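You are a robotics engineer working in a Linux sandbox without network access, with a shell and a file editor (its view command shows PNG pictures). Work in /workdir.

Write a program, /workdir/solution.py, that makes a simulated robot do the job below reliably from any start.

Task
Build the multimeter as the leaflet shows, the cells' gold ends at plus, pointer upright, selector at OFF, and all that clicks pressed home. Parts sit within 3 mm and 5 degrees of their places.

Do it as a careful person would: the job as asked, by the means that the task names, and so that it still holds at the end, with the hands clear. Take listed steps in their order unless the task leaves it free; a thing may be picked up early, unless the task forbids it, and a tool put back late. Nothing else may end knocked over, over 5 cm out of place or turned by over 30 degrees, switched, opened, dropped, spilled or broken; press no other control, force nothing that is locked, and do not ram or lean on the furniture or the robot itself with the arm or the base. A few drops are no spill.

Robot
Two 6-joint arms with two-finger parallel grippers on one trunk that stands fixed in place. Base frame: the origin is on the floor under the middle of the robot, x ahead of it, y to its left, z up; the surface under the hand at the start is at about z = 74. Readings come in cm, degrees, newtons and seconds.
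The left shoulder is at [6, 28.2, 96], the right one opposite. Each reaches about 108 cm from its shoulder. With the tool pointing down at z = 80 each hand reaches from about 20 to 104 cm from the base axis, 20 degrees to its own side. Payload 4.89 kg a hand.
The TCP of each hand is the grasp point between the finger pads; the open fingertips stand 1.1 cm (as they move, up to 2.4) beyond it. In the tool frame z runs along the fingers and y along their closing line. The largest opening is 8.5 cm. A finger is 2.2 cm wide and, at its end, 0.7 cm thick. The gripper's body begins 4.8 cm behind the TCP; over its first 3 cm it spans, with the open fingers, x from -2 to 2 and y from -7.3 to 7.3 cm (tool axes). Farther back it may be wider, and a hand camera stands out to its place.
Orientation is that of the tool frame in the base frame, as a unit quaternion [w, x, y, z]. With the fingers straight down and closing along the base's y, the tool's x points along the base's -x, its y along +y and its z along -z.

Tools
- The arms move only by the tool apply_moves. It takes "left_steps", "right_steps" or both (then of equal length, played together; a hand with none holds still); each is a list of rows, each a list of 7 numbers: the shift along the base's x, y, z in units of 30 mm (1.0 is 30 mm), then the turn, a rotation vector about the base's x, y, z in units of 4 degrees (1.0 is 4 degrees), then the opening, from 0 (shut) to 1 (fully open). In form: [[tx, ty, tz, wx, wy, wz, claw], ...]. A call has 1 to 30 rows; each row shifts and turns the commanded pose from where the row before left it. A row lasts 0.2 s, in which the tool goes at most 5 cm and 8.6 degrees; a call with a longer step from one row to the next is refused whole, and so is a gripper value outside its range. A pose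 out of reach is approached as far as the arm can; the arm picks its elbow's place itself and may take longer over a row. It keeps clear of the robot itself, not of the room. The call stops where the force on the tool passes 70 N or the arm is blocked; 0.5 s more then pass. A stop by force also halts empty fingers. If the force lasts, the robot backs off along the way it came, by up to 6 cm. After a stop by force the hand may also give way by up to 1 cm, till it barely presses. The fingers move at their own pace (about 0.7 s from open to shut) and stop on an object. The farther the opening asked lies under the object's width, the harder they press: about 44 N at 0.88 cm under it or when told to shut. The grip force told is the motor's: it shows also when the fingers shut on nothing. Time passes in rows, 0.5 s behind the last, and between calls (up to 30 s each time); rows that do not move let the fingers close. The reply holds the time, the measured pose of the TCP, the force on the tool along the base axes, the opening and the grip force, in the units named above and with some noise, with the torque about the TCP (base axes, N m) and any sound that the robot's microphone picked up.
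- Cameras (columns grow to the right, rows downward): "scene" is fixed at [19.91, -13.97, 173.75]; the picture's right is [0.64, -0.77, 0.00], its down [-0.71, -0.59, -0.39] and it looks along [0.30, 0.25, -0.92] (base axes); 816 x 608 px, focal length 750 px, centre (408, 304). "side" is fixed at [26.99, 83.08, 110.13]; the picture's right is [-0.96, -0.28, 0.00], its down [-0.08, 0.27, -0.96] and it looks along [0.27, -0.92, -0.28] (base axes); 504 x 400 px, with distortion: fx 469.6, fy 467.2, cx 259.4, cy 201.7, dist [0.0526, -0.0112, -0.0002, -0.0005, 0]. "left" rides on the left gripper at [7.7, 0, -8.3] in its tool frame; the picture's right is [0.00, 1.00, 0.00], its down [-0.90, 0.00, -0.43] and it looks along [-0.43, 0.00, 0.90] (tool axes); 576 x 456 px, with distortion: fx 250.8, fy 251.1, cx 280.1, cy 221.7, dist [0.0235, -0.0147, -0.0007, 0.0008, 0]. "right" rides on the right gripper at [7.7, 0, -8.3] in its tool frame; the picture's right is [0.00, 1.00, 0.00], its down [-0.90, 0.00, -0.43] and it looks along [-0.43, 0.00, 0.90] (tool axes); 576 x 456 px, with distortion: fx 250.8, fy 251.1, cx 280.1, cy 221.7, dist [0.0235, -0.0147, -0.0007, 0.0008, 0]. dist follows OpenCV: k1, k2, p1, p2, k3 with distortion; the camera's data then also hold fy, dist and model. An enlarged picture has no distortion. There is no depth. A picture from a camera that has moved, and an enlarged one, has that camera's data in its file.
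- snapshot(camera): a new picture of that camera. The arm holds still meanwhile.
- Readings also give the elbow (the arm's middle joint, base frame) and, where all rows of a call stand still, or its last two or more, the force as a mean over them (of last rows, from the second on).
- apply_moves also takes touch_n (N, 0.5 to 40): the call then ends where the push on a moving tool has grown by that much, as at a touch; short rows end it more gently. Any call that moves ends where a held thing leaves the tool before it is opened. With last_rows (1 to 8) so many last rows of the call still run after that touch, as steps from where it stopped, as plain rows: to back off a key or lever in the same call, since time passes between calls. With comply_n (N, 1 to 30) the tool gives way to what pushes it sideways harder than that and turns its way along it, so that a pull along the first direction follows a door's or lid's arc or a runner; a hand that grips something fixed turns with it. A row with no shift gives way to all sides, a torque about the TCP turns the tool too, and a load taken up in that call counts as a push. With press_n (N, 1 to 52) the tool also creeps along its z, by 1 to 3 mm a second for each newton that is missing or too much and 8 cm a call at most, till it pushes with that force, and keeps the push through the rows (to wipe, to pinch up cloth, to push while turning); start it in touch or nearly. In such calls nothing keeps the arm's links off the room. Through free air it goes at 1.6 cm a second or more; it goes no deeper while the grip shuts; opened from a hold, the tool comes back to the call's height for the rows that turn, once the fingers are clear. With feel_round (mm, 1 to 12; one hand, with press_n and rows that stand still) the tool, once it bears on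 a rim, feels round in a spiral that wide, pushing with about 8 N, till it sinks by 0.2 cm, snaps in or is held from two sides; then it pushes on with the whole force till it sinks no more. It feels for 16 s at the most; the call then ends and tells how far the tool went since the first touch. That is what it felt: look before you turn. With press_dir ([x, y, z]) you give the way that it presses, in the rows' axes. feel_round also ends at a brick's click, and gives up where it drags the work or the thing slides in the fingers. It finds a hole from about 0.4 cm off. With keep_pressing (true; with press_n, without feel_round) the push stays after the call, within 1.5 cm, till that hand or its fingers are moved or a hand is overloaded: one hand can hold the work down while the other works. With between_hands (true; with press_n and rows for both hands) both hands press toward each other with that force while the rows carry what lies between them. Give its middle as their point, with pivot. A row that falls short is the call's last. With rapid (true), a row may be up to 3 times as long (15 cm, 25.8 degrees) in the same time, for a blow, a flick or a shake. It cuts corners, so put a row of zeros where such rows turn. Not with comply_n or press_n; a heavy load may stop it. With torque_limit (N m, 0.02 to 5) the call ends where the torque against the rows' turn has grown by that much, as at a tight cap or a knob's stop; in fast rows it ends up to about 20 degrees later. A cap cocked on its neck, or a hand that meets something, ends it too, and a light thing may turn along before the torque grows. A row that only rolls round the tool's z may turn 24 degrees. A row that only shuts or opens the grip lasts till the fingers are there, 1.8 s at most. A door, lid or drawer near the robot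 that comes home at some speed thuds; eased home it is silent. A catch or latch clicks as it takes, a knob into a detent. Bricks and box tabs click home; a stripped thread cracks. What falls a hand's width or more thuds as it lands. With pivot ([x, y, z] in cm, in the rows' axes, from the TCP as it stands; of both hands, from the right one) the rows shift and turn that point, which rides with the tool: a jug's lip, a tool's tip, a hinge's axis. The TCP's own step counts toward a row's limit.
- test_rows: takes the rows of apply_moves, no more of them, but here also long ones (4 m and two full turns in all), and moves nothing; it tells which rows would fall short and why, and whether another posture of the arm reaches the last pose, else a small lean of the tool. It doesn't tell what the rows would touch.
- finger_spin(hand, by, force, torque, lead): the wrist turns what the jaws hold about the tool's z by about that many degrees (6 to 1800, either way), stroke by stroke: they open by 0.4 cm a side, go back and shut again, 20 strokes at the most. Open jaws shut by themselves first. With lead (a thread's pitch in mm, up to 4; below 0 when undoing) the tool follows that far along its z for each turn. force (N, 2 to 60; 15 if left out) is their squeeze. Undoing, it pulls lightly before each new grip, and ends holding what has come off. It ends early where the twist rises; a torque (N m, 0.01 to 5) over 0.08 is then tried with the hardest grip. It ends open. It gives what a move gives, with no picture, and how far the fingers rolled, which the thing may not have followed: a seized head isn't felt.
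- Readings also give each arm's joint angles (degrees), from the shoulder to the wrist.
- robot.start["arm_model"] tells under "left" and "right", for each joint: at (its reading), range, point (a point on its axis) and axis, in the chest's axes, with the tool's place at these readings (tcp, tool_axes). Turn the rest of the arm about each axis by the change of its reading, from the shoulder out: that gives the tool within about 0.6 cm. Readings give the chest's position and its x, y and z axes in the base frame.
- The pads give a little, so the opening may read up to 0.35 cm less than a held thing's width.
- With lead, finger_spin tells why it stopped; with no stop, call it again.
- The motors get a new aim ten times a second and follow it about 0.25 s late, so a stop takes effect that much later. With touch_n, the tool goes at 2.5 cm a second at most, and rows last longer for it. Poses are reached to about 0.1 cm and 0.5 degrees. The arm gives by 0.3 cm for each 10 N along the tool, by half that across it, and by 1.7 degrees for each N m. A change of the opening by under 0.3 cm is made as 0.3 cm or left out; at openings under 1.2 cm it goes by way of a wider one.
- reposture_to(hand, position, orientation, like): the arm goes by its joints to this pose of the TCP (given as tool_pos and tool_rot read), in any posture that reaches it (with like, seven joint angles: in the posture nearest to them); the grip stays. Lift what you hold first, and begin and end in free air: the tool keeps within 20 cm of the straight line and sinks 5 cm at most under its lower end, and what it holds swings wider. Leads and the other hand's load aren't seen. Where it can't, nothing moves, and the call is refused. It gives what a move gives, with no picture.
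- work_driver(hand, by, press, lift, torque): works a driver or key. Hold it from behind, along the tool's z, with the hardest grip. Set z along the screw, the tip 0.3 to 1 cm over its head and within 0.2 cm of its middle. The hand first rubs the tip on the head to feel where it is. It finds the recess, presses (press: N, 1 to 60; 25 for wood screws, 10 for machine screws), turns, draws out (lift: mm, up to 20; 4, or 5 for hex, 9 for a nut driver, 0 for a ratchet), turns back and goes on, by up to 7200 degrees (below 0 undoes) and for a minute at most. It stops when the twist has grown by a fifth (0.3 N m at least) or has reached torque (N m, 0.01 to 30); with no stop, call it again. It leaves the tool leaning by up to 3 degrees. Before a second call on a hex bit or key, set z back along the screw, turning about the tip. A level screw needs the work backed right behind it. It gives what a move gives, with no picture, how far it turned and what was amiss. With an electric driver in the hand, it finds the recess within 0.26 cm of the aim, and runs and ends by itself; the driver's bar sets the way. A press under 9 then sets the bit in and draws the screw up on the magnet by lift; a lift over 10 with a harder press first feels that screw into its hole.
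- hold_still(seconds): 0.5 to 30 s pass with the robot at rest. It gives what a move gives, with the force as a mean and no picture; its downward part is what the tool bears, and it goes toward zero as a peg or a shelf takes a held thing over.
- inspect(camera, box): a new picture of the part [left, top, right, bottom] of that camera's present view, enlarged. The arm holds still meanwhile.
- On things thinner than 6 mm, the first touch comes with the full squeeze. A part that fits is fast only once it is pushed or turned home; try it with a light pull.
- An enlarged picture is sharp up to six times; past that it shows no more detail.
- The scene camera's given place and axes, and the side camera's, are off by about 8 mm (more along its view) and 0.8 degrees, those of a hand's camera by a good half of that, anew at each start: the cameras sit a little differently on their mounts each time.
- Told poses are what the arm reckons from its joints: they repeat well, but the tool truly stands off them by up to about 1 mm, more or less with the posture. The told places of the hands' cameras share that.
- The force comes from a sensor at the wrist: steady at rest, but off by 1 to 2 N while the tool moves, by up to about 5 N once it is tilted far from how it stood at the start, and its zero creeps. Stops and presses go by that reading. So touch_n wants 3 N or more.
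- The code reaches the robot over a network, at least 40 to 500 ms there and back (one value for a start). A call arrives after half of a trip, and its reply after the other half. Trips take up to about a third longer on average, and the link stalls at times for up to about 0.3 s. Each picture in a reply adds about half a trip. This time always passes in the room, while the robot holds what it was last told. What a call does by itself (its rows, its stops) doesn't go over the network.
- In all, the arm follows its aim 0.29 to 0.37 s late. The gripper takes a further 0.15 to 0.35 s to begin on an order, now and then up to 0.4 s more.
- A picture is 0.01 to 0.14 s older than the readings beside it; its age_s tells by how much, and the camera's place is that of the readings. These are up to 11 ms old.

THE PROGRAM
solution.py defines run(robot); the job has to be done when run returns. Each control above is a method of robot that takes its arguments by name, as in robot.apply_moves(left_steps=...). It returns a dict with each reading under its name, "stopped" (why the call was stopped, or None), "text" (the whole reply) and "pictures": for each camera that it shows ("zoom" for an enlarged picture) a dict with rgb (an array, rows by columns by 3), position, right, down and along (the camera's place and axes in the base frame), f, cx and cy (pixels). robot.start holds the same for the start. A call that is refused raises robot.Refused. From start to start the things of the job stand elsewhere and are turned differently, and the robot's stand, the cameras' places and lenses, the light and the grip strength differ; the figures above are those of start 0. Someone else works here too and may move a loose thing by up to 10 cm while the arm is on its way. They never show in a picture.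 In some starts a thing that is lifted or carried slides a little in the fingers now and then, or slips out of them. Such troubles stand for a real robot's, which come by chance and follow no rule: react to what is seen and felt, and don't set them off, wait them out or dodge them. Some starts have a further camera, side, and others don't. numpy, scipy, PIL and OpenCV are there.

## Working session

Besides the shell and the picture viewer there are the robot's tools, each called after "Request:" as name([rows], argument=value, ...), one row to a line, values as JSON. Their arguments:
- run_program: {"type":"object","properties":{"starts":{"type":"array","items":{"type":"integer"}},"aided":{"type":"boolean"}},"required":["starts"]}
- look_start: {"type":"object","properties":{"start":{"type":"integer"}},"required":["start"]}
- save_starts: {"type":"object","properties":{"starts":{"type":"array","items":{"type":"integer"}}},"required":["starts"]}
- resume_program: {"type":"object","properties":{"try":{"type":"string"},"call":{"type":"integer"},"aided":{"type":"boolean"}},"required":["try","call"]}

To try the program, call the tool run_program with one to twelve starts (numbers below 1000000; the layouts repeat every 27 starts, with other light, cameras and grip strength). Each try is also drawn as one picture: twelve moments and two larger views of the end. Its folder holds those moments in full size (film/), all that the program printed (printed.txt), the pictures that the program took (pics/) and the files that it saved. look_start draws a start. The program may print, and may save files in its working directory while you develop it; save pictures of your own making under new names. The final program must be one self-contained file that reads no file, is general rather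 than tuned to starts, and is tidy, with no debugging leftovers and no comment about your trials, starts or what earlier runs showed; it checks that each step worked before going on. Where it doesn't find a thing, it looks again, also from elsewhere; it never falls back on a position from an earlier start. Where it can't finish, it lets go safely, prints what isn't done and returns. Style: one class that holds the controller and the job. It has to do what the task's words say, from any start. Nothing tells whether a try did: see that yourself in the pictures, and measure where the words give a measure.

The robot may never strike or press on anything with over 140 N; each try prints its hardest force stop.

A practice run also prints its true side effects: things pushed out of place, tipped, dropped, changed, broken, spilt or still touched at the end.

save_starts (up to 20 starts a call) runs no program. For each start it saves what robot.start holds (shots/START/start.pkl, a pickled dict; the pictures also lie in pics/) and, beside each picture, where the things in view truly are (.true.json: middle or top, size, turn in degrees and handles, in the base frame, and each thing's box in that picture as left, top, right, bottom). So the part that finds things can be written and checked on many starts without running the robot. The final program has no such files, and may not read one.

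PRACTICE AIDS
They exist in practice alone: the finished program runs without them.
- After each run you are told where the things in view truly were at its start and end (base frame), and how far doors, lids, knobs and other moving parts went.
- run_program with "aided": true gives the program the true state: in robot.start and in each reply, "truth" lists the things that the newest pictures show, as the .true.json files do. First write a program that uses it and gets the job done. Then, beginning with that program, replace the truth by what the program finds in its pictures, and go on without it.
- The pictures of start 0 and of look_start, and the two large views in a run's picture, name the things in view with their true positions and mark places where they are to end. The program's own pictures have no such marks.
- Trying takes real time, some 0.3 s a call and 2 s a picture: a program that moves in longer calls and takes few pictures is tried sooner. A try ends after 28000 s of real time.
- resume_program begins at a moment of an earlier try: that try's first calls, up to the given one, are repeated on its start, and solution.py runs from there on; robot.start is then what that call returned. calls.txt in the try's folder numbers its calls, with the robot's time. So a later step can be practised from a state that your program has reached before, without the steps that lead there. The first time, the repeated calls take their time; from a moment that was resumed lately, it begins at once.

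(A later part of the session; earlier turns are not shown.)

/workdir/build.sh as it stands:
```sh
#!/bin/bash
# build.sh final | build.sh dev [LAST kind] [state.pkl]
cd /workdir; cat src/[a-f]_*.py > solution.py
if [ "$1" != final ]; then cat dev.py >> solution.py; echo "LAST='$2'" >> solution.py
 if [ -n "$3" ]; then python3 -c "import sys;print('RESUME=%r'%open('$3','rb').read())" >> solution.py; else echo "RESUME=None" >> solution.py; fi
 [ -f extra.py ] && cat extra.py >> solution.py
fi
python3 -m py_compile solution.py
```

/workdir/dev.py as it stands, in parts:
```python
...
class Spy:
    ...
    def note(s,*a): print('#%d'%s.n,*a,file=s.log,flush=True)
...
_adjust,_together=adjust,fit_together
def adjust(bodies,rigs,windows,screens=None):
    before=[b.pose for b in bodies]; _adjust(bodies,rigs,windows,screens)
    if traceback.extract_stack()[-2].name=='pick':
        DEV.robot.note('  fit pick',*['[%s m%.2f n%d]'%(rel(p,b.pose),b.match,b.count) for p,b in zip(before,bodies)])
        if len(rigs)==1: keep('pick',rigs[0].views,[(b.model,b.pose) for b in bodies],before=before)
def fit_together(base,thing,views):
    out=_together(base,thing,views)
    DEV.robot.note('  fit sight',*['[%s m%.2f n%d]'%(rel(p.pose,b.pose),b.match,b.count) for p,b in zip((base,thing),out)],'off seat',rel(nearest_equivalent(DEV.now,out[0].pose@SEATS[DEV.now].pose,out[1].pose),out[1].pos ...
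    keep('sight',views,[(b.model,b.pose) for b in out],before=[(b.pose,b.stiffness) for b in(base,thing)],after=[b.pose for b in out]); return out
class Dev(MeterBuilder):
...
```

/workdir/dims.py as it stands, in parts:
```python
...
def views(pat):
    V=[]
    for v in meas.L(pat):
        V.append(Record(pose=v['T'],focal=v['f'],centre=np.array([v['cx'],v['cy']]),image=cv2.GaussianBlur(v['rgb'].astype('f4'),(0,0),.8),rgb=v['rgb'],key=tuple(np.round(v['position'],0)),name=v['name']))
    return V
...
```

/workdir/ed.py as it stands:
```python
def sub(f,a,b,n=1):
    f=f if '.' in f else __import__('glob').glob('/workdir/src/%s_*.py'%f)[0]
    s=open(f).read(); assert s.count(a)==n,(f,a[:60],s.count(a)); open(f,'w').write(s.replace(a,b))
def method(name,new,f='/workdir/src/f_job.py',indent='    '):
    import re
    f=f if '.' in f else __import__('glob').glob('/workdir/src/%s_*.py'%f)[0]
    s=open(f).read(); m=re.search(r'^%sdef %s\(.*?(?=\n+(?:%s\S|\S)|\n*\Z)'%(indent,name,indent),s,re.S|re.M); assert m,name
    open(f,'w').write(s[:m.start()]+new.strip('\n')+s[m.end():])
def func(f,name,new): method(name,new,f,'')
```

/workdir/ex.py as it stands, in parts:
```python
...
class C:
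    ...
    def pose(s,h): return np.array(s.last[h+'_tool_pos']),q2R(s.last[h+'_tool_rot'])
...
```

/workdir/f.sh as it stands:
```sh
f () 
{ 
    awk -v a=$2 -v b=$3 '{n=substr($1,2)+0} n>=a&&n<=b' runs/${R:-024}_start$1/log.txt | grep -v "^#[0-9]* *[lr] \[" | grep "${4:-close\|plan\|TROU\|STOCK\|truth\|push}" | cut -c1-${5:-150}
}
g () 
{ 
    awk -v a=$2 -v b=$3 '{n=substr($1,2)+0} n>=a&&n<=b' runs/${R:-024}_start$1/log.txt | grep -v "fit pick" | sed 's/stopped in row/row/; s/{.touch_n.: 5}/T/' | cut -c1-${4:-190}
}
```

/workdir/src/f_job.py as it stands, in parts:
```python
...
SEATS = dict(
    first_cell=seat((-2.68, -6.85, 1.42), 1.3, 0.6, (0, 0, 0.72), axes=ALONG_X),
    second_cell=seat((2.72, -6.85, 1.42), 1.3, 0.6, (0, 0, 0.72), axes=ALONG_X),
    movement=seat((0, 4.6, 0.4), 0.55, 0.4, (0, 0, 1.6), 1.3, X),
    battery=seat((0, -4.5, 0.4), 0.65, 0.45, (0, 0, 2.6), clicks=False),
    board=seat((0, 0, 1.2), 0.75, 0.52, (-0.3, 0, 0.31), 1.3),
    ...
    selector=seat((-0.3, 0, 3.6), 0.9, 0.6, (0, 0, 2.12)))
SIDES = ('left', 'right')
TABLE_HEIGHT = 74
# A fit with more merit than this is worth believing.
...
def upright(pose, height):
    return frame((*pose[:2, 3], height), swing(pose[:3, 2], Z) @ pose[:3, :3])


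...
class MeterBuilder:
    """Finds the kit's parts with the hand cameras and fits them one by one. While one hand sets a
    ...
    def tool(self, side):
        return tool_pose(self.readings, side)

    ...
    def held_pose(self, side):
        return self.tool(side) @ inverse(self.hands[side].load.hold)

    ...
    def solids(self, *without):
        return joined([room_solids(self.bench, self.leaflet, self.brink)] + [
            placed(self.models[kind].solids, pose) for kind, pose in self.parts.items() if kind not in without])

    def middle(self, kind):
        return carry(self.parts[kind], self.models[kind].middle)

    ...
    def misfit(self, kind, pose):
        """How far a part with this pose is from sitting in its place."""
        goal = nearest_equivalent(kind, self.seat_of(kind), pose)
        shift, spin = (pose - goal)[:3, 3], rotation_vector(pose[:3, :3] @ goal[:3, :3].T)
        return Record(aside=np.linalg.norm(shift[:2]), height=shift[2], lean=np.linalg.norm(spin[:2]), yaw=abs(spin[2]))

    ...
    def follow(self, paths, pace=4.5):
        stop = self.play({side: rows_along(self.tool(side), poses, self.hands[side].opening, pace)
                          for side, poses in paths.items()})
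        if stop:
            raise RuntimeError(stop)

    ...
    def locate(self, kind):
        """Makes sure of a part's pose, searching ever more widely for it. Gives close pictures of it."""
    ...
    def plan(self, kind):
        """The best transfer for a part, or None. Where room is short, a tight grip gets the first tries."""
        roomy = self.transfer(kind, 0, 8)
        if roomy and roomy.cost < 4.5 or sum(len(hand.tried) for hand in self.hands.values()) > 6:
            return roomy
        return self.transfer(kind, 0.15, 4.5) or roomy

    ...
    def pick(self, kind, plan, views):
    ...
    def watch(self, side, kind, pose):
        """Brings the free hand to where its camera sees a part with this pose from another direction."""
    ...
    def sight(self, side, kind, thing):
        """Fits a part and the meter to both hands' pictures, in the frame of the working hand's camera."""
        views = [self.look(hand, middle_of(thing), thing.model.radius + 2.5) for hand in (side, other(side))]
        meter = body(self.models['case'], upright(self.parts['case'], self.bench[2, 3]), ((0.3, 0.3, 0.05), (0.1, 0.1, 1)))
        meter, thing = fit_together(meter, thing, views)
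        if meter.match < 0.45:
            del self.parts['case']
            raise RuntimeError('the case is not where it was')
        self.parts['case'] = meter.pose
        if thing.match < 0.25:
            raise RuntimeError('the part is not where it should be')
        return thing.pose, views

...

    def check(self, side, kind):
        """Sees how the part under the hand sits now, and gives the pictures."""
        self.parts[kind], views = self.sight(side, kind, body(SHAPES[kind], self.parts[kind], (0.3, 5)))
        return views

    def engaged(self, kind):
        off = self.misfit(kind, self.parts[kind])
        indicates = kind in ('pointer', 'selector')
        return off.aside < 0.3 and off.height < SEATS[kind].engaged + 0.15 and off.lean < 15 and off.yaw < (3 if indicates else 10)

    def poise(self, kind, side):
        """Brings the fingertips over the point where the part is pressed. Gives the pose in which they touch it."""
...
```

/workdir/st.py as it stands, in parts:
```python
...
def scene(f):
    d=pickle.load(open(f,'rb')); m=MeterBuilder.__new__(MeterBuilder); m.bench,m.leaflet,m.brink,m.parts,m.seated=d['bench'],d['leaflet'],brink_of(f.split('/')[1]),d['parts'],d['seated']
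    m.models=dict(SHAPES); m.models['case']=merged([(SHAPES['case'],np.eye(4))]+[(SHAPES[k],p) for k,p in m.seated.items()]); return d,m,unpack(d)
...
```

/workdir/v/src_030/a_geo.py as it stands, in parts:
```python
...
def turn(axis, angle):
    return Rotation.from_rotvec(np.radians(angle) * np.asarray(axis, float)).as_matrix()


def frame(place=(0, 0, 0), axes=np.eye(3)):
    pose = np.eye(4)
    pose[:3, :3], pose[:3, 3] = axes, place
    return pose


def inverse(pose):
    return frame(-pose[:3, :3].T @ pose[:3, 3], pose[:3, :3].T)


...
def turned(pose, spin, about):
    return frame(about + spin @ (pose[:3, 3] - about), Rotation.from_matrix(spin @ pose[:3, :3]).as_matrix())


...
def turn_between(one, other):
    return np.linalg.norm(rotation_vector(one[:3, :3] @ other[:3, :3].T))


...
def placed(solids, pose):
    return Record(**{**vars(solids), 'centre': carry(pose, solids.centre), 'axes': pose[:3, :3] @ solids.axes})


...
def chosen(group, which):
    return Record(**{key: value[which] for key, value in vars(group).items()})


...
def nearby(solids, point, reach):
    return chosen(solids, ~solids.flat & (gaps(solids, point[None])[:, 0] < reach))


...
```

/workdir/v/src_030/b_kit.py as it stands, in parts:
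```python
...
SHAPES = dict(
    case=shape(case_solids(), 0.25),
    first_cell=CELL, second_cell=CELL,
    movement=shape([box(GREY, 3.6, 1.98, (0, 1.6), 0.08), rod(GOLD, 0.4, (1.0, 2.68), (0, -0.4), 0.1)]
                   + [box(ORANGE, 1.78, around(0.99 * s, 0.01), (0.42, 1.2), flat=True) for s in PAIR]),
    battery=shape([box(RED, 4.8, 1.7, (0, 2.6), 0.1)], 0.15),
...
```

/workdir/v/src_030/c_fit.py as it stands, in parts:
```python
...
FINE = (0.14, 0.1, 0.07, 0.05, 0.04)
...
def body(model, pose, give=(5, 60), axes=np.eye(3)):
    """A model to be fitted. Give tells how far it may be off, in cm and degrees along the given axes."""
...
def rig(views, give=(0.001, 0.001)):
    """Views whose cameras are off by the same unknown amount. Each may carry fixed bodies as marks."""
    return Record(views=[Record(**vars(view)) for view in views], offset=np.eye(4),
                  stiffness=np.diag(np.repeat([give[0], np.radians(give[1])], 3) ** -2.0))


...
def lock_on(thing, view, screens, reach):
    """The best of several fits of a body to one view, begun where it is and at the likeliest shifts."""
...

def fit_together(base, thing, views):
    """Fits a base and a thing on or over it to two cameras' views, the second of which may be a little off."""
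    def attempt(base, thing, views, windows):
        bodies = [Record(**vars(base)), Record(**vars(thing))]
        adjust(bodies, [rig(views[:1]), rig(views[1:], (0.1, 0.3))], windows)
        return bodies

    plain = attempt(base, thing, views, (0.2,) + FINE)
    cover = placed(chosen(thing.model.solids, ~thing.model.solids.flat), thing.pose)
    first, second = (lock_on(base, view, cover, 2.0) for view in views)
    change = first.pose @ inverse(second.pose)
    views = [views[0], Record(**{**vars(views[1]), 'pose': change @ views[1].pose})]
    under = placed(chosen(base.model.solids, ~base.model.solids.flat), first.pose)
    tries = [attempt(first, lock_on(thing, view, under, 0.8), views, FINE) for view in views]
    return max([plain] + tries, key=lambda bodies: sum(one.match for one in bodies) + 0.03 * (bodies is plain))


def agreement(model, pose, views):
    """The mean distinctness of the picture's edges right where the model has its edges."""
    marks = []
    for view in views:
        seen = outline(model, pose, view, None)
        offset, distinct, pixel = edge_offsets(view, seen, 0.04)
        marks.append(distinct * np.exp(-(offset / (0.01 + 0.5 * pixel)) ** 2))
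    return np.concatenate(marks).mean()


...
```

View /workdir/v/a.png

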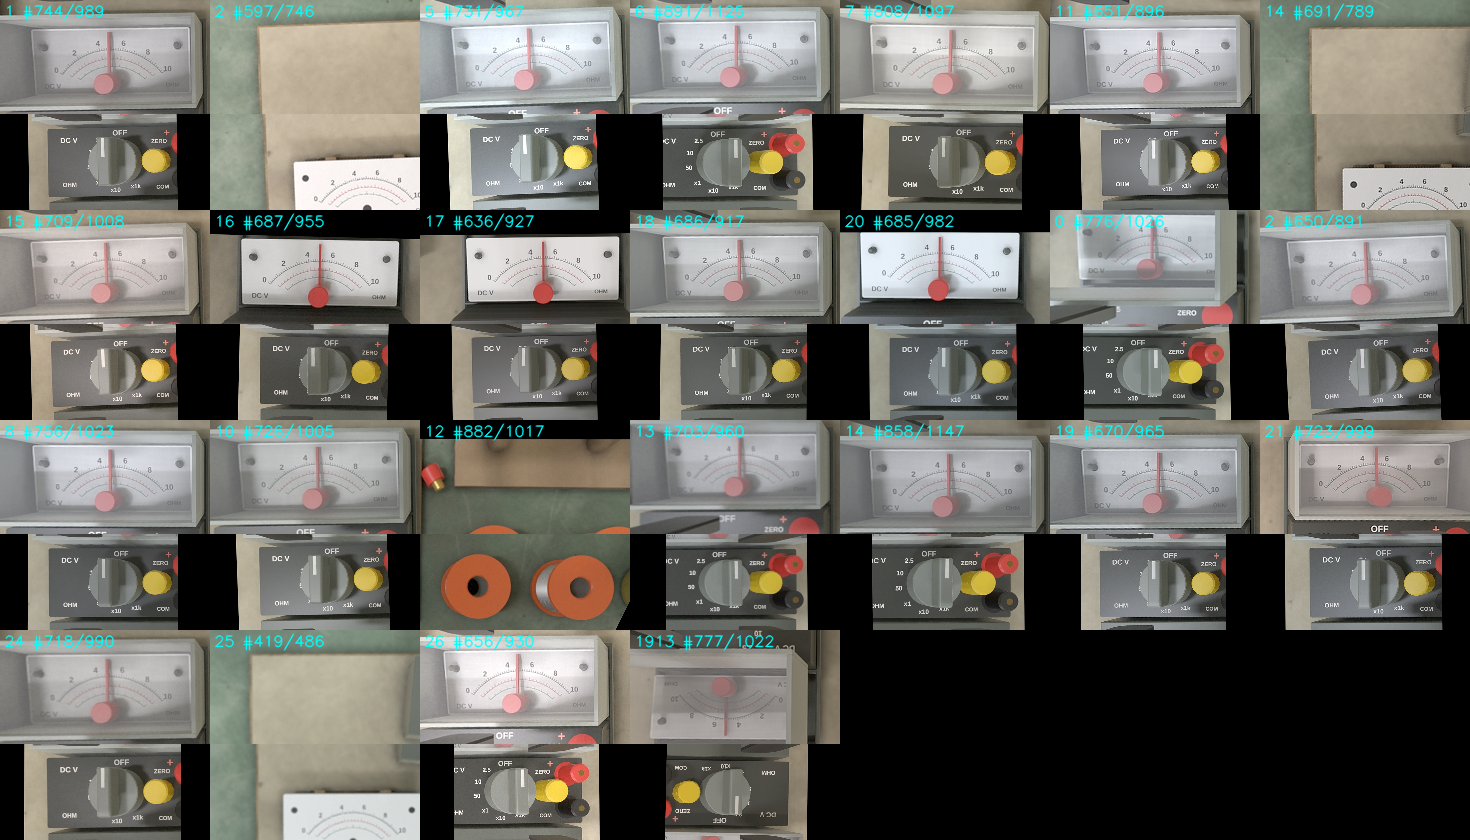

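```bash
cd /workdir; python3 -c "
import cv2,numpy as np
I=[cv2.imread('runs/030_start813/pics/%d_zoom.png'%n) for n in (748,754,749,755)]
cv2.imwrite('v/a.png',np.vstack([np.hstack(I[:2]),np.hstack(I[2:])]))"; for n in 748 754; do cat runs/030_start813/pics/${n}_zoom.json | tr -d '\n ' | cut -c1-400; echo; done; for r in 024 025; do for d in runs/${r}_start*; do awk '/===== pointer/{p=1} /===== panel/{p=0} p&&/plan S|push pointer/{$1="";printf "%s |",$0}' $d/log.txt | sed 's/push pointer //g; s/plan //; s/gap [^ ]* //; s/  */ /g' | cut -c1-200; echo; done; done | grep . 
```

```text
{"position":[40.65,3.87,89.06],"right":[0.0012,1.0,0.0037],"down":[0.9048,-0.0026,0.4258],"along":[0.4258,0.0029,-0.9048],"f":636.3,"cx":286.1,"cy":45.1,"age_s":0.036}

{"position":[40.72,3.75,90.9],"right":[0.001,1.0,0.0072],"down":[0.908,-0.0039,0.419],"along":[0.419,0.006,-0.908],"f":747.8,"cx":285.6,"cy":100.3,"age_s":0.046}

 S0.5 left lean 7/20 w1.30 tip [-0.37 -0.64 0.51] | tips 14 0.12 -> -0.05 CLICK | tips 26 -0.05 -> -0.08 CLICK |
 S0.2 left lean 0/0 w1.30 tip [-0. 0. 0.16] | tips 14 0.11 -> -0.04 CLICK | tips 26 -0.04 -> -0.06 CLICK |
 S0.2 left lean 0/0 w1.30 tip [0. 0. 0.16] | tips 14 0.10 -> -0.06 CLICK | tips 26 -0.06 -> -0.08 CLICK |
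 S0.2 left lean 0/0 w1.30 tip [0. 0. 0.16] | tips 14 0.16 -> 0.02 CLICK | tips 26 0.02 -> -0.00 CLICK |
 S0.2 left lean 0/0 w1.30 tip [0. 0. 0.16] | tips 14 0.15 -> 0.02 CLICK | tips 26 0.02 -> -0.00 CLICK |
 S0.1 left lean 0/0 w1.30 tip [-0.03 -0.1 0.16] | tips 14 0.10 -> -0.04 CLICK | tips 26 -0.04 -> -0.06 CLICK |
 S0.2 left lean 0/0 w1.30 tip [-0.05 -0.19 0.16] | tips 14 0.09 -> -0.06 CLICK | tips 26 -0.06 -> -0.08 CLICK |
 S0.2 right lean 0/0 w1.30 tip [-0.03 0.1 0.16] | held 10 0.47 -> 0.01 CLICK | tips 14 -0.01 -> -0.05 CLICK |
 S0.2 right lean 0/0 w1.30 tip [0. 0. 0.16] | tips 14 0.09 -> -0.04 CLICK | tips 26 -0.04 -> -0.06 CLICK |
 S0.2 left lean 0/0 w1.30 tip [-0. 0. 0.16] | tips 14 0.06 -> -0.02 CLICK | tips 26 -0.02 -> -0.04 CLICK |
 S0.2 left lean 0/0 w1.30 tip [0. 0. 0.16] | tips 16 0.07 -> -0.05 CLICK |
 S0.2 right lean 0/0 w1.30 tip [ 0.2 -0.35 0.16] | tips 16 0.15 -> -0.00 CLICK |
 S0.2 left lean 0/0 w1.30 tip [-0. -0.1 0.16] | tips 16 0.01 -> -0.03 CLICK |
 S0.4 left lean 0/0 w1.30 tip [-0.58 0.16 0.38] | tips 16 0.10 -> -0.06 CLICK |
 S0.3 left lean 0/0 w1.30 tip [-0.1 0.39 0.28] | held 10 0.47 -> 0.47 | held 10 0.43 -> 0.10 | tips 16 0.13 -> -0.02 CLICK |
 S0.2 left lean 0/0 w1.30 tip [-0.05 -0.19 0.16] | tips 16 0.08 -> -0.07 CLICK |
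 S0.1 left lean 0/0 w1.30 tip [ 0.03 -0.1 0.16] | tips 16 0.14 -> -0.04 CLICK |
 S0.2 left lean 0/0 w1.30 tip [-0. 0. 0.16] | tips 16 0.12 -> -0.02 CLICK |
 S0.1 left lean 0/0 w1.30 tip [0. 0. 0.16] | tips 16 0.09 -> -0.07 CLICK |
 S0.2 left lean 0/0 w1.30 tip [-0.03 -0.1 0.16] | tips 16 0.11 -> -0.02 CLICK |
```

View /workdir/v/a.png

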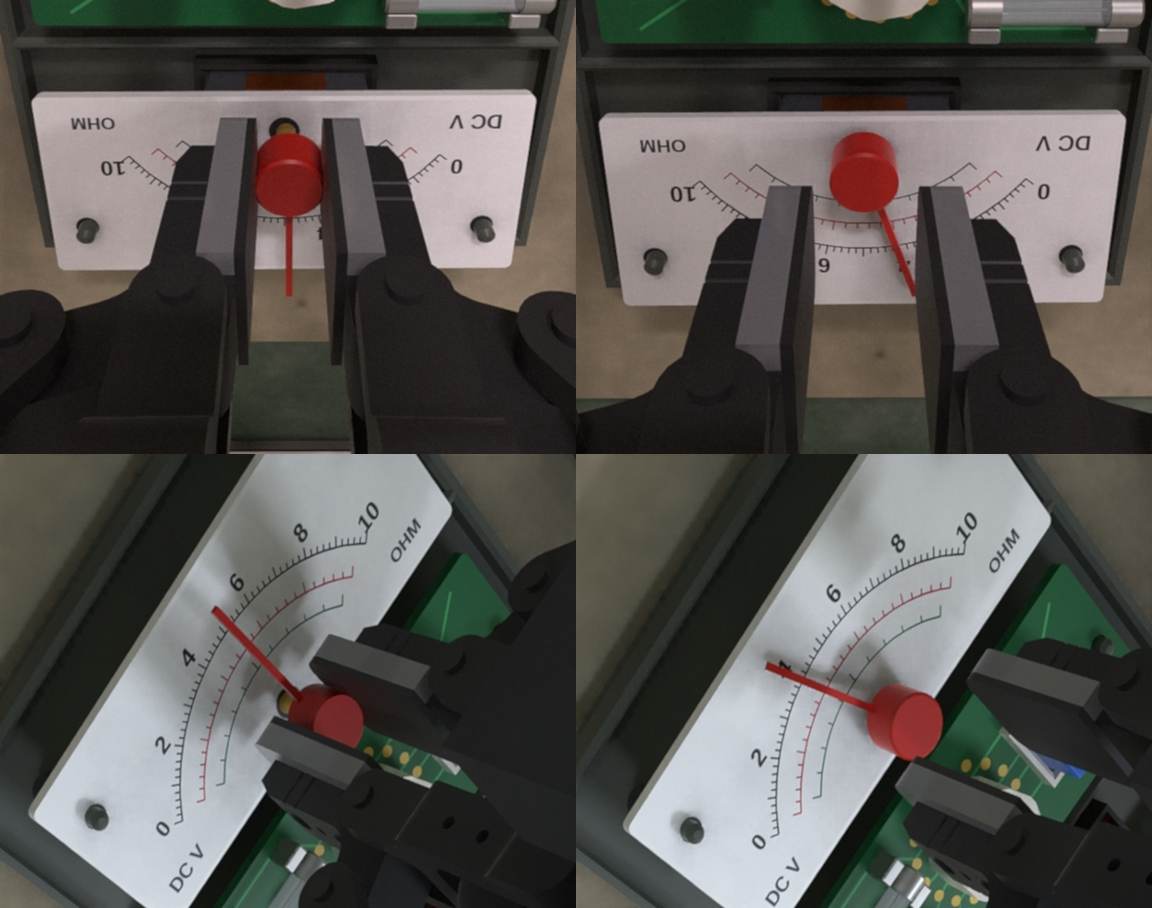

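```bash
cd /workdir; python3 - <<'EOF'
from ed import *
sub('c','''def agreement(model, pose, views):''','''def best_heading(model, pose, views, screens):
    """Of the poses that differ from this one by a turn about the part's axis, the one that two cameras' views bear out best."""
    fits = [body(model, pose @ frame(axes=turn(Z, yaw)), (0.3, (1, 1, 8))) for yaw in range(0, 360, 8)]
    for fit in fits:
        adjust([fit], [rig(views[:1]), rig(views[1:], (0.1, 0.3))], (0.2, 0.14, 0.08, 0.05), screens)
    return max(fits, key=lambda fit: fit.support).pose


def agreement(model, pose, views):''')
method('check','''
    def check(self, side, kind):
        """Sees how the part under the hand sits now, and gives the pictures. A needle may have swung far round."""
        model = SHAPES[kind]
        self.parts[kind], views = self.sight(side, kind, body(model, self.parts[kind], (0.3, 5)))
        if kind in INDICATORS:
            swung = best_heading(model, self.parts[kind], views, nearby(self.solids(kind), self.middle(kind), 9))
            if turn_between(swung, self.parts[kind]) > 3:
                self.parts[kind], views = self.sight(side, kind, body(model, swung, (0.3, 5)))
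        return views
''')
method('engaged','''
    def engaged(self, kind):
        off, slack = self.misfit(kind, self.parts[kind]), 3 if kind in INDICATORS else 10
        return off.aside < 0.3 and off.height < SEATS[kind].engaged + 0.15 and off.lean < 15 and off.yaw < slack
''')
sub('f',"SIDES = ('left', 'right')\n","INDICATORS = ('pointer', 'selector')\nSIDES = ('left', 'right')\n")
EOF
cat > t40.py <<'EOF'
from st import *
# detection of the heading on saved checks, begun at wrong headings
rng=np.random.default_rng(0)
for kind in INDICATORS:
  out=[]
  for run in sys.argv[1:]:
    for dname in sorted(glob.glob('runs/%s_start*'%run)):
        fs=sorted(glob.glob(dname+'/*_%s_sight.pkl'%kind))[-2:]
        for f in fs:
            d,m,V=scene(f); m.parts=dict(m.parts); m.parts['case']=d['after'][0]; true=d['after'][1]; m.parts[kind]=true; row=[]
            for off in (0,rng.choice([-1,1])*rng.uniform(5,30),rng.uniform(30,330)):
                t0=time.time()
                meter=body(m.models['case'],upright(m.parts['case'],m.bench[2,3]),((0.3,0.3,0.05),(0.1,0.1,1)))
                p=fit_together(meter,body(SHAPES[kind],true@frame(axes=turn(Z,off)),(.3,5)),V)[1].pose if off else true
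                q=best_heading(SHAPES[kind],p,V,nearby(m.solids(kind),m.middle(kind),9))
                row.append('%.0f>%.0f>%.1f'%(off,turn_between(p,true),turn_between(q,true))+('!!!' if turn_between(q,true)>2.5 else ''))
            out.append(f.split('/')[1][9:]+':'+' '.join(row))
  print(kind,'%.1fs'%(time.time()-t0),' | '.join(out),flush=True)
EOF
export OMP_NUM_THREADS=1; (python3 t40.py 024 > v/o0.txt 2>&1 & python3 t40.py 025 > v/o1.txt 2>&1; wait); cat v/o0.txt v/o1.txt
```

```text
pointer 2.2s 1:0>0>0.0 12>10>0.1 42>43>0.7 | 1:0>0>0.0 5>0>0.3 274>84>0.2 | 11:0>0>0.0 20>18>154.8!!! 249>114>1.2 | 11:0>0>0.1 19>17>0.4 311>50>0.2 | 15:0>0>0.1 -5>0>0.2 287>72>1.5 | 15:0>0>0.1 6>4>0.1 249>113>0.2 | 16:0>0>0.0 27>26>1.3 192>167>0.7 | 16:0>0>0.1 -12>11>0.2 157>158>0.1 | 17:0>0>0.1 -8>8>0.2 231>129>0.8 | 17:0>0>0.0 -21>20>0.1 215>145>0.5 | 18:0>0>0.1 30>30>0.8 324>36>0.5 | 18:0>0>0.1 -22>20>0.6 225>136>0.4 | 20:0>0>0.2 15>13>0.4 71>71>1.2 | 20:0>0>0.1 23>21>0.1 188>174>0.5 | 5:0>0>0.1 -17>16>0.6 297>62>0.7 | 5:0>0>0.1 -28>27>1.1 137>138>0.5 | 6:0>0>0.1 13>14>0.9 208>151>0.9 | 6:0>0>0.0 13>15>0.2 147>148>0.3 | 7:0>0>0.0 -11>11>0.5 217>145>0.2 | 7:0>0>0.0 7>4>3.2!!! 280>80>0.2
selector 2.4s 1:0>0>0.1 -11>12>1.1 293>67>0.0 | 1:0>0>0.3 6>0>0.4 131>132>0.4 | 11:0>0>0.1 16>15>1.3 269>89>0.1 | 11:0>0>0.3 -11>4>0.3 46>43>0.4 | 15:0>0>0.3 10>10>1.0 57>58>0.4 | 15:0>0>0.2 -20>20>0.4 120>120>0.3 | 16:0>0>0.2 10>12>1.3 313>47>0.5 | 16:0>0>1.2 14>13>0.2 62>61>0.6 | 17:0>0>0.2 28>27>0.1 162>162>0.2 | 17:0>0>0.8 29>28>0.3 180>179>0.3 | 18:0>0>0.2 -21>22>1.3 329>31>0.3 | 18:0>0>0.8 -29>28>0.5 168>168>1.4 | 20:0>0>0.2 17>18>0.7 189>173>0.6 | 20:0>0>0.2 25>26>0.3 154>154>0.3 | 5:0>0>0.1 -23>22>0.4 310>51>0.4 | 5:0>0>0.2 8>0>0.3 249>113>0.3 | 6:0>0>0.1 29>27>0.9 34>34>0.8 | 6:0>0>0.3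 27>26>1.7 324>36>0.6 | 7:0>0>0.3 9>11>0.8 322>40>0.4 | 7:0>0>0.8 27>25>0.8 277>82>1.0
pointer 2.3s 0:0>0>0.3 12>12>2.9!!! 42>45>1.0 | 0:0>0>0.2 5>4>0.8 274>85>0.3 | 10:0>0>0.1 20>19>0.4 249>114>0.5 | 10:0>0>0.1 19>18>0.9 311>50>0.6 | 13:0>0>0.0 -5>0>0.3 287>72>0.9 | 13:0>0>0.0 6>4>0.3 249>112>0.1 | 14:0>0>0.0 27>25>0.8 192>167>0.3 | 14:0>0>0.0 -12>12>0.2 157>156>0.2 | 19:0>0>0.0 -8>5>5.1!!! 231>130>0.7 | 19:0>0>0.2 -21>20>0.5 215>145>0.4 | 2:0>0>0.1 30>31>0.6 324>37>148.4!!! | 2:0>0>0.1 -22>20>0.3 225>137>0.1 | 21:0>0>0.0 15>15>1.5 71>72>0.9 | 21:0>0>0.0 23>22>0.2 188>173>0.2 | 24:0>0>0.1 -17>17>1.1 297>60>1.1 | 24:0>0>0.1 -28>27>0.1 137>137>0.5 | 26:0>0>0.1 13>14>1.5 208>152>0.9 | 26:0>0>0.1 13>13>0.3 147>147>0.2 | 8:0>0>0.1 -11>5>0.8 217>144>0.4 | 8:0>0>0.1 7>0>0.2 280>79>0.6
selector 2.6s 0:0>0>0.1 -11>13>0.8 293>69>0.1 | 0:0>0>0.5 6>1>0.8 131>131>0.6 | 10:0>0>0.1 16>16>0.4 269>90>0.3 | 10:0>0>0.5 -11>2>0.3 46>41>0.5 | 13:0>0>0.7 10>9>0.5 57>58>0.8 | 13:0>0>0.2 -20>21>0.6 120>122>0.3 | 14:0>0>0.1 10>0>0.1 313>46>0.1 | 14:0>0>0.8 14>12>0.5 62>62>0.7 | 19:0>0>0.0 28>30>0.3 162>163>0.3 | 19:0>0>0.4 29>29>0.2 180>179>0.2 | 2:0>0>0.2 -21>22>1.6 329>31>0.2 | 2:0>0>0.2 -29>29>0.9 168>167>1.2 | 21:0>0>0.1 17>18>0.2 189>172>0.3 | 21:0>0>0.5 25>25>0.5 154>155>0.2 | 24:0>0>0.2 -23>24>0.2 310>49>0.4 | 24:0>0>0.3 8>0>0.4 249>112>0.3 | 26:0>0>0.8 29>29>1.3 34>35>1.3 | 26:0>0>0.1 27>25>0.3 324>35>0.3 | 8:0>0>0.3 9>8>0.6 322>38>0.5 | 8:0>0>0.5 27>26>0.6 277>82>0.5
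```

```bash
cd /workdir; python3 - <<'EOF'
from ed import *
func('c','best_heading','''
def best_heading(model, pose, views, screens):
    """Of this pose and the upright ones at its place, the one that two cameras' views bear out best."""
    fits = [body(model, start, (0.3, (1, 1, 8))) for start in [pose] + [frame(pose[:3, 3], turn(Z, yaw)) for yaw in range(0, 360, 3)]]
    for fit in fits:
        adjust([fit], [rig(views[:1]), rig(views[1:], (0.1, 0.3))], (0.14, 0.08, 0.05), screens)
    return max(fits, key=lambda fit: fit.support).pose
''')
EOF
sed -i "s/out.append(f.split('\/')\[1\]\[9:\]+':'+' '.join(row))/out+=[f.split('\/')[1][9:]+':'+r for r in row if float(r.split('>')[2].strip('!'))>1.5]/" t40.py
export OMP_NUM_THREADS=1; (python3 t40.py 024 > v/o0.txt 2>&1 & python3 t40.py 025 > v/o1.txt 2>&1; wait); cat v/o0.txt v/o1.txt
```

```text
pointer 2.8s 15:-5>0>148.3!!! | 16:0>0>1.6 | 16:-12>11>1.6 | 16:157>158>1.6 | 6:0>0>1.7 | 6:13>15>1.7 | 6:147>148>1.7
selector 3.6s 
pointer 2.5s 0:0>0>2.4 | 0:12>12>2.3 | 0:42>45>2.3 | 24:0>0>2.2 | 24:-28>27>2.1 | 24:137>137>2.1
selector 3.9s 
```

```bash
cd /workdir; python3 - <<'EOF'
from ed import *
func('c','fit_together','''
def fit_together(base, thing, views):
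    """Fits a base and a thing on or over it to two cameras' views, the second of which may be a little off.
    Gives the fits and the corrected views."""
    def attempt(base, thing, views, windows):
        bodies, rigs = [Record(**vars(base)), Record(**vars(thing))], [rig(views[:1]), rig(views[1:], (0.1, 0.3))]
        adjust(bodies, rigs, windows)
        return (*bodies, rigs[0].views + rigs[1].views)

    plain = attempt(base, thing, views, (0.2,) + FINE)
    cover = placed(chosen(thing.model.solids, ~thing.model.solids.flat), thing.pose)
    first, second = (lock_on(base, view, cover, 2.0) for view in views)
    change = first.pose @ inverse(second.pose)
    views = [views[0], Record(**{**vars(views[1]), 'pose': change @ views[1].pose})]
    under = placed(chosen(base.model.solids, ~base.model.solids.flat), first.pose)
    tries = [attempt(first, lock_on(thing, view, under, 0.8), views, FINE) for view in views]
    return max([plain] + tries, key=lambda fits: fits[0].match + fits[1].match + 0.03 * (fits is plain))
''')
func('c','best_heading','''
def best_heading(model, pose, views, screens):
    """Of this pose and the upright ones at its place, the one that the views bear out best."""
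    starts = [pose] + [frame(pose[:3, 3], turn(Z, yaw)) for yaw in range(0, 360, 3)]
    fits = [body(model, start, (0.3, (1, 1, 8))) for start in starts]
    for fit in fits:
        adjust([fit], [rig(views)], (0.14, 0.08, 0.05), screens)
    return max(fits, key=lambda fit: fit.support).pose
''')
sub('f',"meter, thing = fit_together(meter, thing, views)","meter, thing, views = fit_together(meter, thing, views)")
sub('dev.py',"    out=_together(base,thing,views)\n","    full=_together(base,thing,views); out=full[:2]\n")
sub('dev.py',"after=[b.pose for b in out]); return out","after=[b.pose for b in out]); return full")
sub('t40.py',"p=fit_together(meter,body(SHAPES[kind],true@frame(axes=turn(Z,off)),(.3,5)),V)[1].pose if off else true","_,p,W=fit_together(meter,body(SHAPES[kind],true@frame(axes=turn(Z,off)),(.3,5)),V); p=p.pose")
sub('t40.py',"best_heading(SHAPES[kind],p,V,","best_heading(SHAPES[kind],p,W,")
EOF
export OMP_NUM_THREADS=1; (python3 t40.py 024 > v/o0.txt 2>&1 & python3 t40.py 025 > v/o1.txt 2>&1; wait); cat v/o0.txt v/o1.txt
```

```text
pointer 2.9s 16:0>0>1.6 | 16:-12>11>1.6 | 16:157>158>1.6 | 6:13>15>1.6 | 6:147>148>1.6
selector 3.6s 
pointer 2.7s 24:0>1>2.0 | 24:-28>27>2.0 | 24:137>137>2.0
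selector 3.6s 
```

```bash
cd /workdir; diff -r v/src_030 src | grep -c '^[<>]'; grep -n "def best_heading\|INDICATORS\|trail\|def transfer\|def plan(" src/*.py; ls runs | tail -4; grep "===== \(pointer\|panel\|selector\)" runs/025_start10/log.txt runs/025_start2/log.txt; ls runs/025_start2/state_* | tr '\n' ' '
```

```text
107
src/c_fit.py:195:def best_heading(model, pose, views, screens):
src/f_job.py:33:INDICATORS = ('pointer', 'selector')
src/f_job.py:98:                size=np.array(picture['rgb'].shape[1::-1]), tint=None, opening=1.0, load=None, tried=[], trail=[])
src/f_job.py:252:                hand.trail, self.hands[other(side)].trail = hand.trail + [path[:-1]], []
src/f_job.py:266:            while hand.trail:
src/f_job.py:268:                self.follow({side: [shifted(pose, max(0, height - pose[2, 3]) * Z) for pose in hand.trail.pop()[::-1]]}, 2.0)
src/f_job.py:273:        hand.trail = []
src/f_job.py:493:    def transfer(self, kind, slack, limit):
src/f_job.py:521:    def plan(self, kind):
src/f_job.py:663:        if kind in INDICATORS:
src/f_job.py:670:        off, slack = self.misfit(kind, self.parts[kind]), 3 if kind in INDICATORS else 10
030_start813
031_start5
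032_start5
033_start5
runs/025_start10/log.txt:#550 ===== pointer t 1033.0 cpu 206
runs/025_start10/log.txt:#596 ===== panel t 1116.4 cpu 215
runs/025_start10/log.txt:#899 ===== selector t 1654.5 cpu 276
runs/025_start2/log.txt:#473 ===== pointer t 1048.8 cpu 157
runs/025_start2/log.txt:#516 ===== panel t 1139.7 cpu 165
runs/025_start2/log.txt:#784 ===== selector t 1688.2 cpu 216
runs/025_start2/state_0035.pkl runs/025_start2/state_0076.pkl runs/025_start2/state_0120.pkl runs/025_start2/state_0175.pkl runs/025_start2/state_0219.pkl runs/025_start2/state_0265.pkl runs/025_start2/state_0323.pkl runs/025_start2/state_0365.pkl runs/025_start2/state_0413.pkl runs/025_start2/state_0445.pkl runs/025_start2/state_0473.pkl runs/025_start2/state_0516.pkl runs/025_start2/state_0562.pkl runs/025_start2/state_0611.pkl runs/025_start2/state_0655.pkl runs/025_start2/state_0697.pkl runs/025_start2/state_0741.pkl runs/025_start2/state_0784.pkl 
```

```bash
cd /workdir; cat > extra.py <<'EOF'

STATE = dict(skew=True, blind=False, norise=False)
_align, _release, _rise, _take = MeterBuilder.align, MeterBuilder.release, MeterBuilder.rise, MeterBuilder.take_over
def align(s, side, height):
    if not STATE['skew']: return _align(s, side, height)
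    kept = SEATS[s.now].pose; SEATS[s.now].pose = kept @ frame(axes=turn(Z, 18))
    try: return _align(s, side, height)
    finally: SEATS[s.now].pose = kept; STATE.update(skew=False, blind=True)
def release(s, side):
    _release(s, side)
    if STATE['blind']: s.parts[s.now] = s.parts[s.now] @ frame(axes=turn(Z, -18)); STATE['blind'] = False
def rise(s, side, height):
    if not STATE['norise']: _rise(s, side, height)
def take_over(s, kind):
    s.robot.note('---- twist test')
    views = s.locate(kind); plan = s.plan(kind); side = plan.side
    STATE['norise'] = True; s.pick(kind, plan, views); STATE['norise'] = False
    hub = s.held_pose(side)[:3, 3]
    for k in range(3):
        s.follow({side: [turned(s.tool(side), turn(Z, 5), hub)]}, 1.0); s.robot.note('  twisted', s.readings[side + '_wrist_torque'], s.readings[side + '_contact_force'], s.readings['text'][-120:].replace('\n', ' '))
    s.release(side); s.watch(side, kind, s.parts[kind]); views = s.check(side, kind)
    s.robot.note('---- pull test', vars(s.misfit(kind, s.parts[kind])))
    try: MeterBuilder.fit(s, kind)
    except RuntimeError as e: s.robot.note('  pull trouble', e)
    s.robot.note('end', s.clicked, s.presses, kind in s.parts and vars(s.misfit(kind, s.parts[kind])))
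    raise KeyboardInterrupt
MeterBuilder.align, MeterBuilder.release, MeterBuilder.rise, MeterBuilder.take_over = align, release, rise, take_over
EOF
./build.sh dev pointer runs/025_start2/state_0473.pkl
```

```text
(no output)
```

Request:
resume_program(try="025_start2", call=473, aided=true)

```text
start 2: the program ran to its end; ended at 1274 s after 106 calls; force stops 0; side effects: none; picture: runs/034_start2/film.png
truly, at the start (base frame, cm): meter case middle [58.5, 0.4, 76.3], turned -88.0 degrees; block battery middle [55.5, 16.5, 76.2], turned 112.0 degrees; switch rotor middle [71.4, -5.3, 75.5], turned -173.0 degrees; scale plate middle [60.1, 26.0, 76.3], turned -88.0 degrees; round cell middle [40.0, 18.9, 75.6], turned -70.0 degrees; round cell middle [42.7, 11.0, 75.8], turned -95.0 degrees; battery cover middle [66.6, 14.4, 77.0], turned -8.0 degrees; range board middle [52.7, 25.7, 77.8], turned -88.0 degrees; meter fuse middle [45.3, -8.0, 75.2], turned 53.0 degrees; buzzer middle [61.0, -9.0, 75.6], turned 1.0 degrees; zero trimmer middle [44.9, 0.3, 75.6], turned -175.0 degrees; range panel middle [55.2, -15.3, 76.5], turned 180.0 degrees; range selector middle [52.1, -25.5, 75.9], turned 127.0 degrees; zero wheel middle [39.0, -27.2, 74.7], turned 45.0 degrees; red jack middle [57.1, -30.7, 75.6], turned 42.0 degrees; black jack middle [70.4, -26.8, 75.6], turned -132.0 degrees
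truly, at the end (base frame, cm): meter case middle [58.7, 0.3, 76.3], turned -88.0 degrees; block battery middle [54.2, 0.0, 76.6], turned 92.0 degrees; switch rotor middle [58.7, 0.6, 77.0], turned 96.0 degrees; scale plate middle [64.3, 0.5, 77.2], turned -88.0 degrees; round cell middle [51.7, 2.7, 76.4], turned -88.0 degrees; round cell middle [52.0, -2.7, 76.4], turned -88.0 degrees; battery cover middle [66.6, 14.4, 77.0], turned -8.0 degrees; range board middle [58.7, 0.3, 77.8], turned -88.0 degrees; meter fuse middle [59.8, 3.7, 77.1], turned -88.0 degrees; buzzer middle [57.6, 3.3, 77.1], turned 3.0 degrees; zero trimmer middle [58.8, -2.4, 77.9], turned 2.0 degrees; range panel middle [55.2, -15.3, 76.5], turned 180.0 degrees; range selector middle [52.2, -25.5, 75.9], turned 127.0 degrees; zero wheel middle [39.0, -27.2, 74.7], turned 45.0 degrees; red jack middle [57.1, -30.7, 75.6], turned 96.0 degrees; black jack middle [70.3, -26.8, 75.6], turned -178.0 degrees
```

```bash
cd /workdir; . ./f.sh; R=034; g 2 470 700 230
```

```text
#473 ===== pointer t 1049.8 cpu 2
#481   close pointer moved [ 0.04 -0.05 -0.  ] tilt 0 merit 0.98 match 0.98  
#481   plan S0.2 left lean 0/0 gap 0.40/0.28 w1.30 tip [-0.05 -0.19  0.16]
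#486     T l [39.89, 1.93, 77.43] F[-0.5, 0.0, -1.0] w2.49/0.1 
#487      l [39.89, 1.93, 77.43] F[-0.5, 0.2, -1.0] w1.27/20.9 
#487   gripped, tip in part [-0.05 -0.2   0.07]
#491     T l [62.7, 0.57, 81.09] F[-0.7, 0.2, -1.3] w1.27/26.0 
#495   fit sight [[0.02 0.06 0.07] [ 0.  -0.   0.1] m0.94 n915] [[ 0.03  0.01 -0.02] [ 0.1 -0.2  0.3] m0.96 n142] off seat [-0.04 -0.02  1.15] [  0.4   0.1 -17.7]
#498   fit sight [[-0.03  0.03  0.05] [-0.  -0.  -0.1] m0.92 n838] [[-0.03  0.02 -0.01] [ 0.1 -0.1  0.1] m0.98 n132] off seat [0.02 0.01 0.97] [-0.1 -0.1 -0.1]
#500     T l [62.76, 0.43, 80.34] F[-0.8, 0.1, -1.3] w1.27/26.8 ['row 8 (left hand): TOUCH']
#501     T l [62.76, 0.42, 80.05] F[-2.0, 0.9, 3.2] w1.27/25.5 
#502      l [62.75, 0.42, 80.06] F[-0.6, -0.2, -1.2] w1.67/0.2 
#505   fit sight [[ 0.01 -0.03  0.05] [-0. -0. -0.] m0.95 n1172] [[ 0.01 -0.03  0.01] [0.8 0.1 2. ] m0.68 n179] off seat [0.03 0.02 0.14] [ 0.9 -0.   2.4]
#507   fit sight [[0.01 0.   0.06] [-0. -0.  0.] m0.94 n1146] [[0.01 0.   0.  ] [ 0.2 -0.5  0.1] m0.99 n204] off seat [0.03 0.01 0.14] [ 0.4 -0.5 18.4]
#507   plan S0.2 right lean 1/0 gap 0.40/0.23 w1.30 tip [-0.05 -0.19  0.16]
#514     T r [62.69, 0.41, 80.03] F[0.0, -0.2, 1.0] w2.53/0.1 
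#515      r [62.69, 0.4, 80.04] F[-0.4, -0.2, 1.1] w1.27/21.4 
#515   gripped, tip in part [-0.06 -0.23  0.1 ]
#519     T r [62.63, 0.59, 81.2] F[0.2, 0.0, 0.6] w1.27/21.6 
#523   fit sight [[ 0.06  0.04 -0.01] [-0. -0. -0.] m0.91 n788] [[-0.02  0.06 -0.05] [-0.5  0.1 -0.3] m0.97 n139] off seat [-0.16 -0.04  1.34] [-0.3  0.4 -0.2]
#526   fit sight [[ 0.   -0.03  0.  ] [-0. -0.  0.] m0.91 n715] [[ 0.01 -0.06  0.  ] [ 0.1 -0.1  0.1] m0.98 n140] off seat [ 0.05 -0.03  0.93] [ 0.2 -0.3 -0.1]
#528     T r [62.62, 0.44, 80.05] F[0.9, 0.2, 4.2] w1.27/22.1 
#529      r [62.63, 0.46, 79.82] F[-0.5, 0.0, 0.6] w1.67/0.1 
#532   fit sight [[ 0.01  0.   -0.01] [-0.  0. -0.] m0.92 n1002] [[-0.    0.02 -0.01] [-0.3 -0.6  0. ] m0.96 n197] off seat [ 0.   -0.06  0.14] [-0.1 -0.9  0. ]
#533      r [62.63, 0.45, 82.56] F[-0.1, 0.1, 0.4] w0.0/43.4 
#536     T r [62.98, 0.42, 80.74] F[0.1, 0.0, 1.7] w0.0/43.9 ['row 13 (right hand): TOUCH']
#537     T r [63.02, 0.44, 80.73] F[-0.2, 0.1, 2.2] w0.0/43.5 ['row 6 (right hand): TOUCH']
#538     {'press_n': 16} r [63.0, 0.4, 80.61] F[-1.1, -1.4, 15.1] w0.0/43.7 ['heard: snap']
#538   push pointer tips 16 0.09 -> -0.03 CLICK
#542      r [62.89, 0.4, 82.9] F[-0.5, 0.1, -0.2] w4.96/0.1 
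#544   fit sight [[-0.09 -0.03 -0.03] [-0.   0.  -0.1] m0.90 n1337] [[-0.09 -0.04  0.01] [ 0.3 -2.   0.2] m0.98 n205] off seat [ 0.   -0.    0.03] [ 0.3 -2.   0.2]
#544 ---- twist test
#552   close pointer moved [ 0.06 -0.07 -0.08] tilt 1 merit 0.98 match 0.98 LEANS 
#552   plan S0.2 left lean 1/0 gap 0.36/0.33 w1.30 tip [-0.    0.    0.28]
#559     T l [62.94, 0.49, 80.03] F[-1.3, 0.1, -1.5] w2.49/0.1 
#560      l [62.93, 0.51, 80.04] F[-1.1, 0.1, -1.6] w1.27/27.8 
#560   gripped, tip in part [ 0.01 -0.04  0.25]
#561   twisted [-0.01, -0.2, -0.08] [-1.3, 0.5, -1.2]  of: [220.0, -120.0] chest position: [0.0, -0.01, 96.01] chest axes: [[1.0, 0.0, 0.0], [0.0, 1.0, 0.0], [0.0, 0.0, 1.0]]
#562   twisted [0.13, -0.09, -0.12] [-1.5, 2.8, -1.1] 20.0, -120.0] chest position: [0.0, -0.01, 96.01] chest axes: [[1.0, 0.0, 0.0], [0.0, 1.0, -0.0001], [0.0, 0.0001, 1.0]]
#563   twisted [0.14, -0.11, -0.17] [-1.2, 2.6, -0.7]  of: [230.0, -110.0] chest position: [0.0, -0.01, 96.01] chest axes: [[1.0, 0.0, 0.0], [0.0, 1.0, 0.0], [0.0, 0.0, 1.0]]
#564      l [62.91, 0.48, 80.04] F[-0.9, -0.7, -1.5] w1.67/0.0 
#569   fit sight [[0.01 0.05 0.04] [-0.  0.  0.] m0.94 n1184] [[ 0.02 -0.01  0.06] [ 0.2 -0.1  1.7] m0.66 n200] off seat [ 0.01 -0.    0.03] [ 0.8 -0.4 16.3]
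#571   fit sight [[0.   0.   0.04] [-0. -0. -0.] m0.92 n1248] [[-0.    0.   -0.01] [ 0.2  0.4 -0.2] m0.98 n179] off seat [ 0.   -0.01  0.03] [0.3 0.4 0.1]
#571 ---- pull test {'aside': np.float64(0.007737218591917746), 'height': np.float64(0.025861572475534444), 'lean': np.float64(0.4991396508158302), 'yaw': np.float64(0.0894872317187183)}
#579   close pointer moved [ 0.03 -0.06 -0.09] tilt 1 merit 0.97 match 0.97 LEANS 
#579 end True 1 {'aside': np.float64(0.07420983758749533), 'height': np.float64(-0.07873138762258236), 'lean': np.float64(1.0967442046007134), 'yaw': np.float64(0.13554264603460142)}
```

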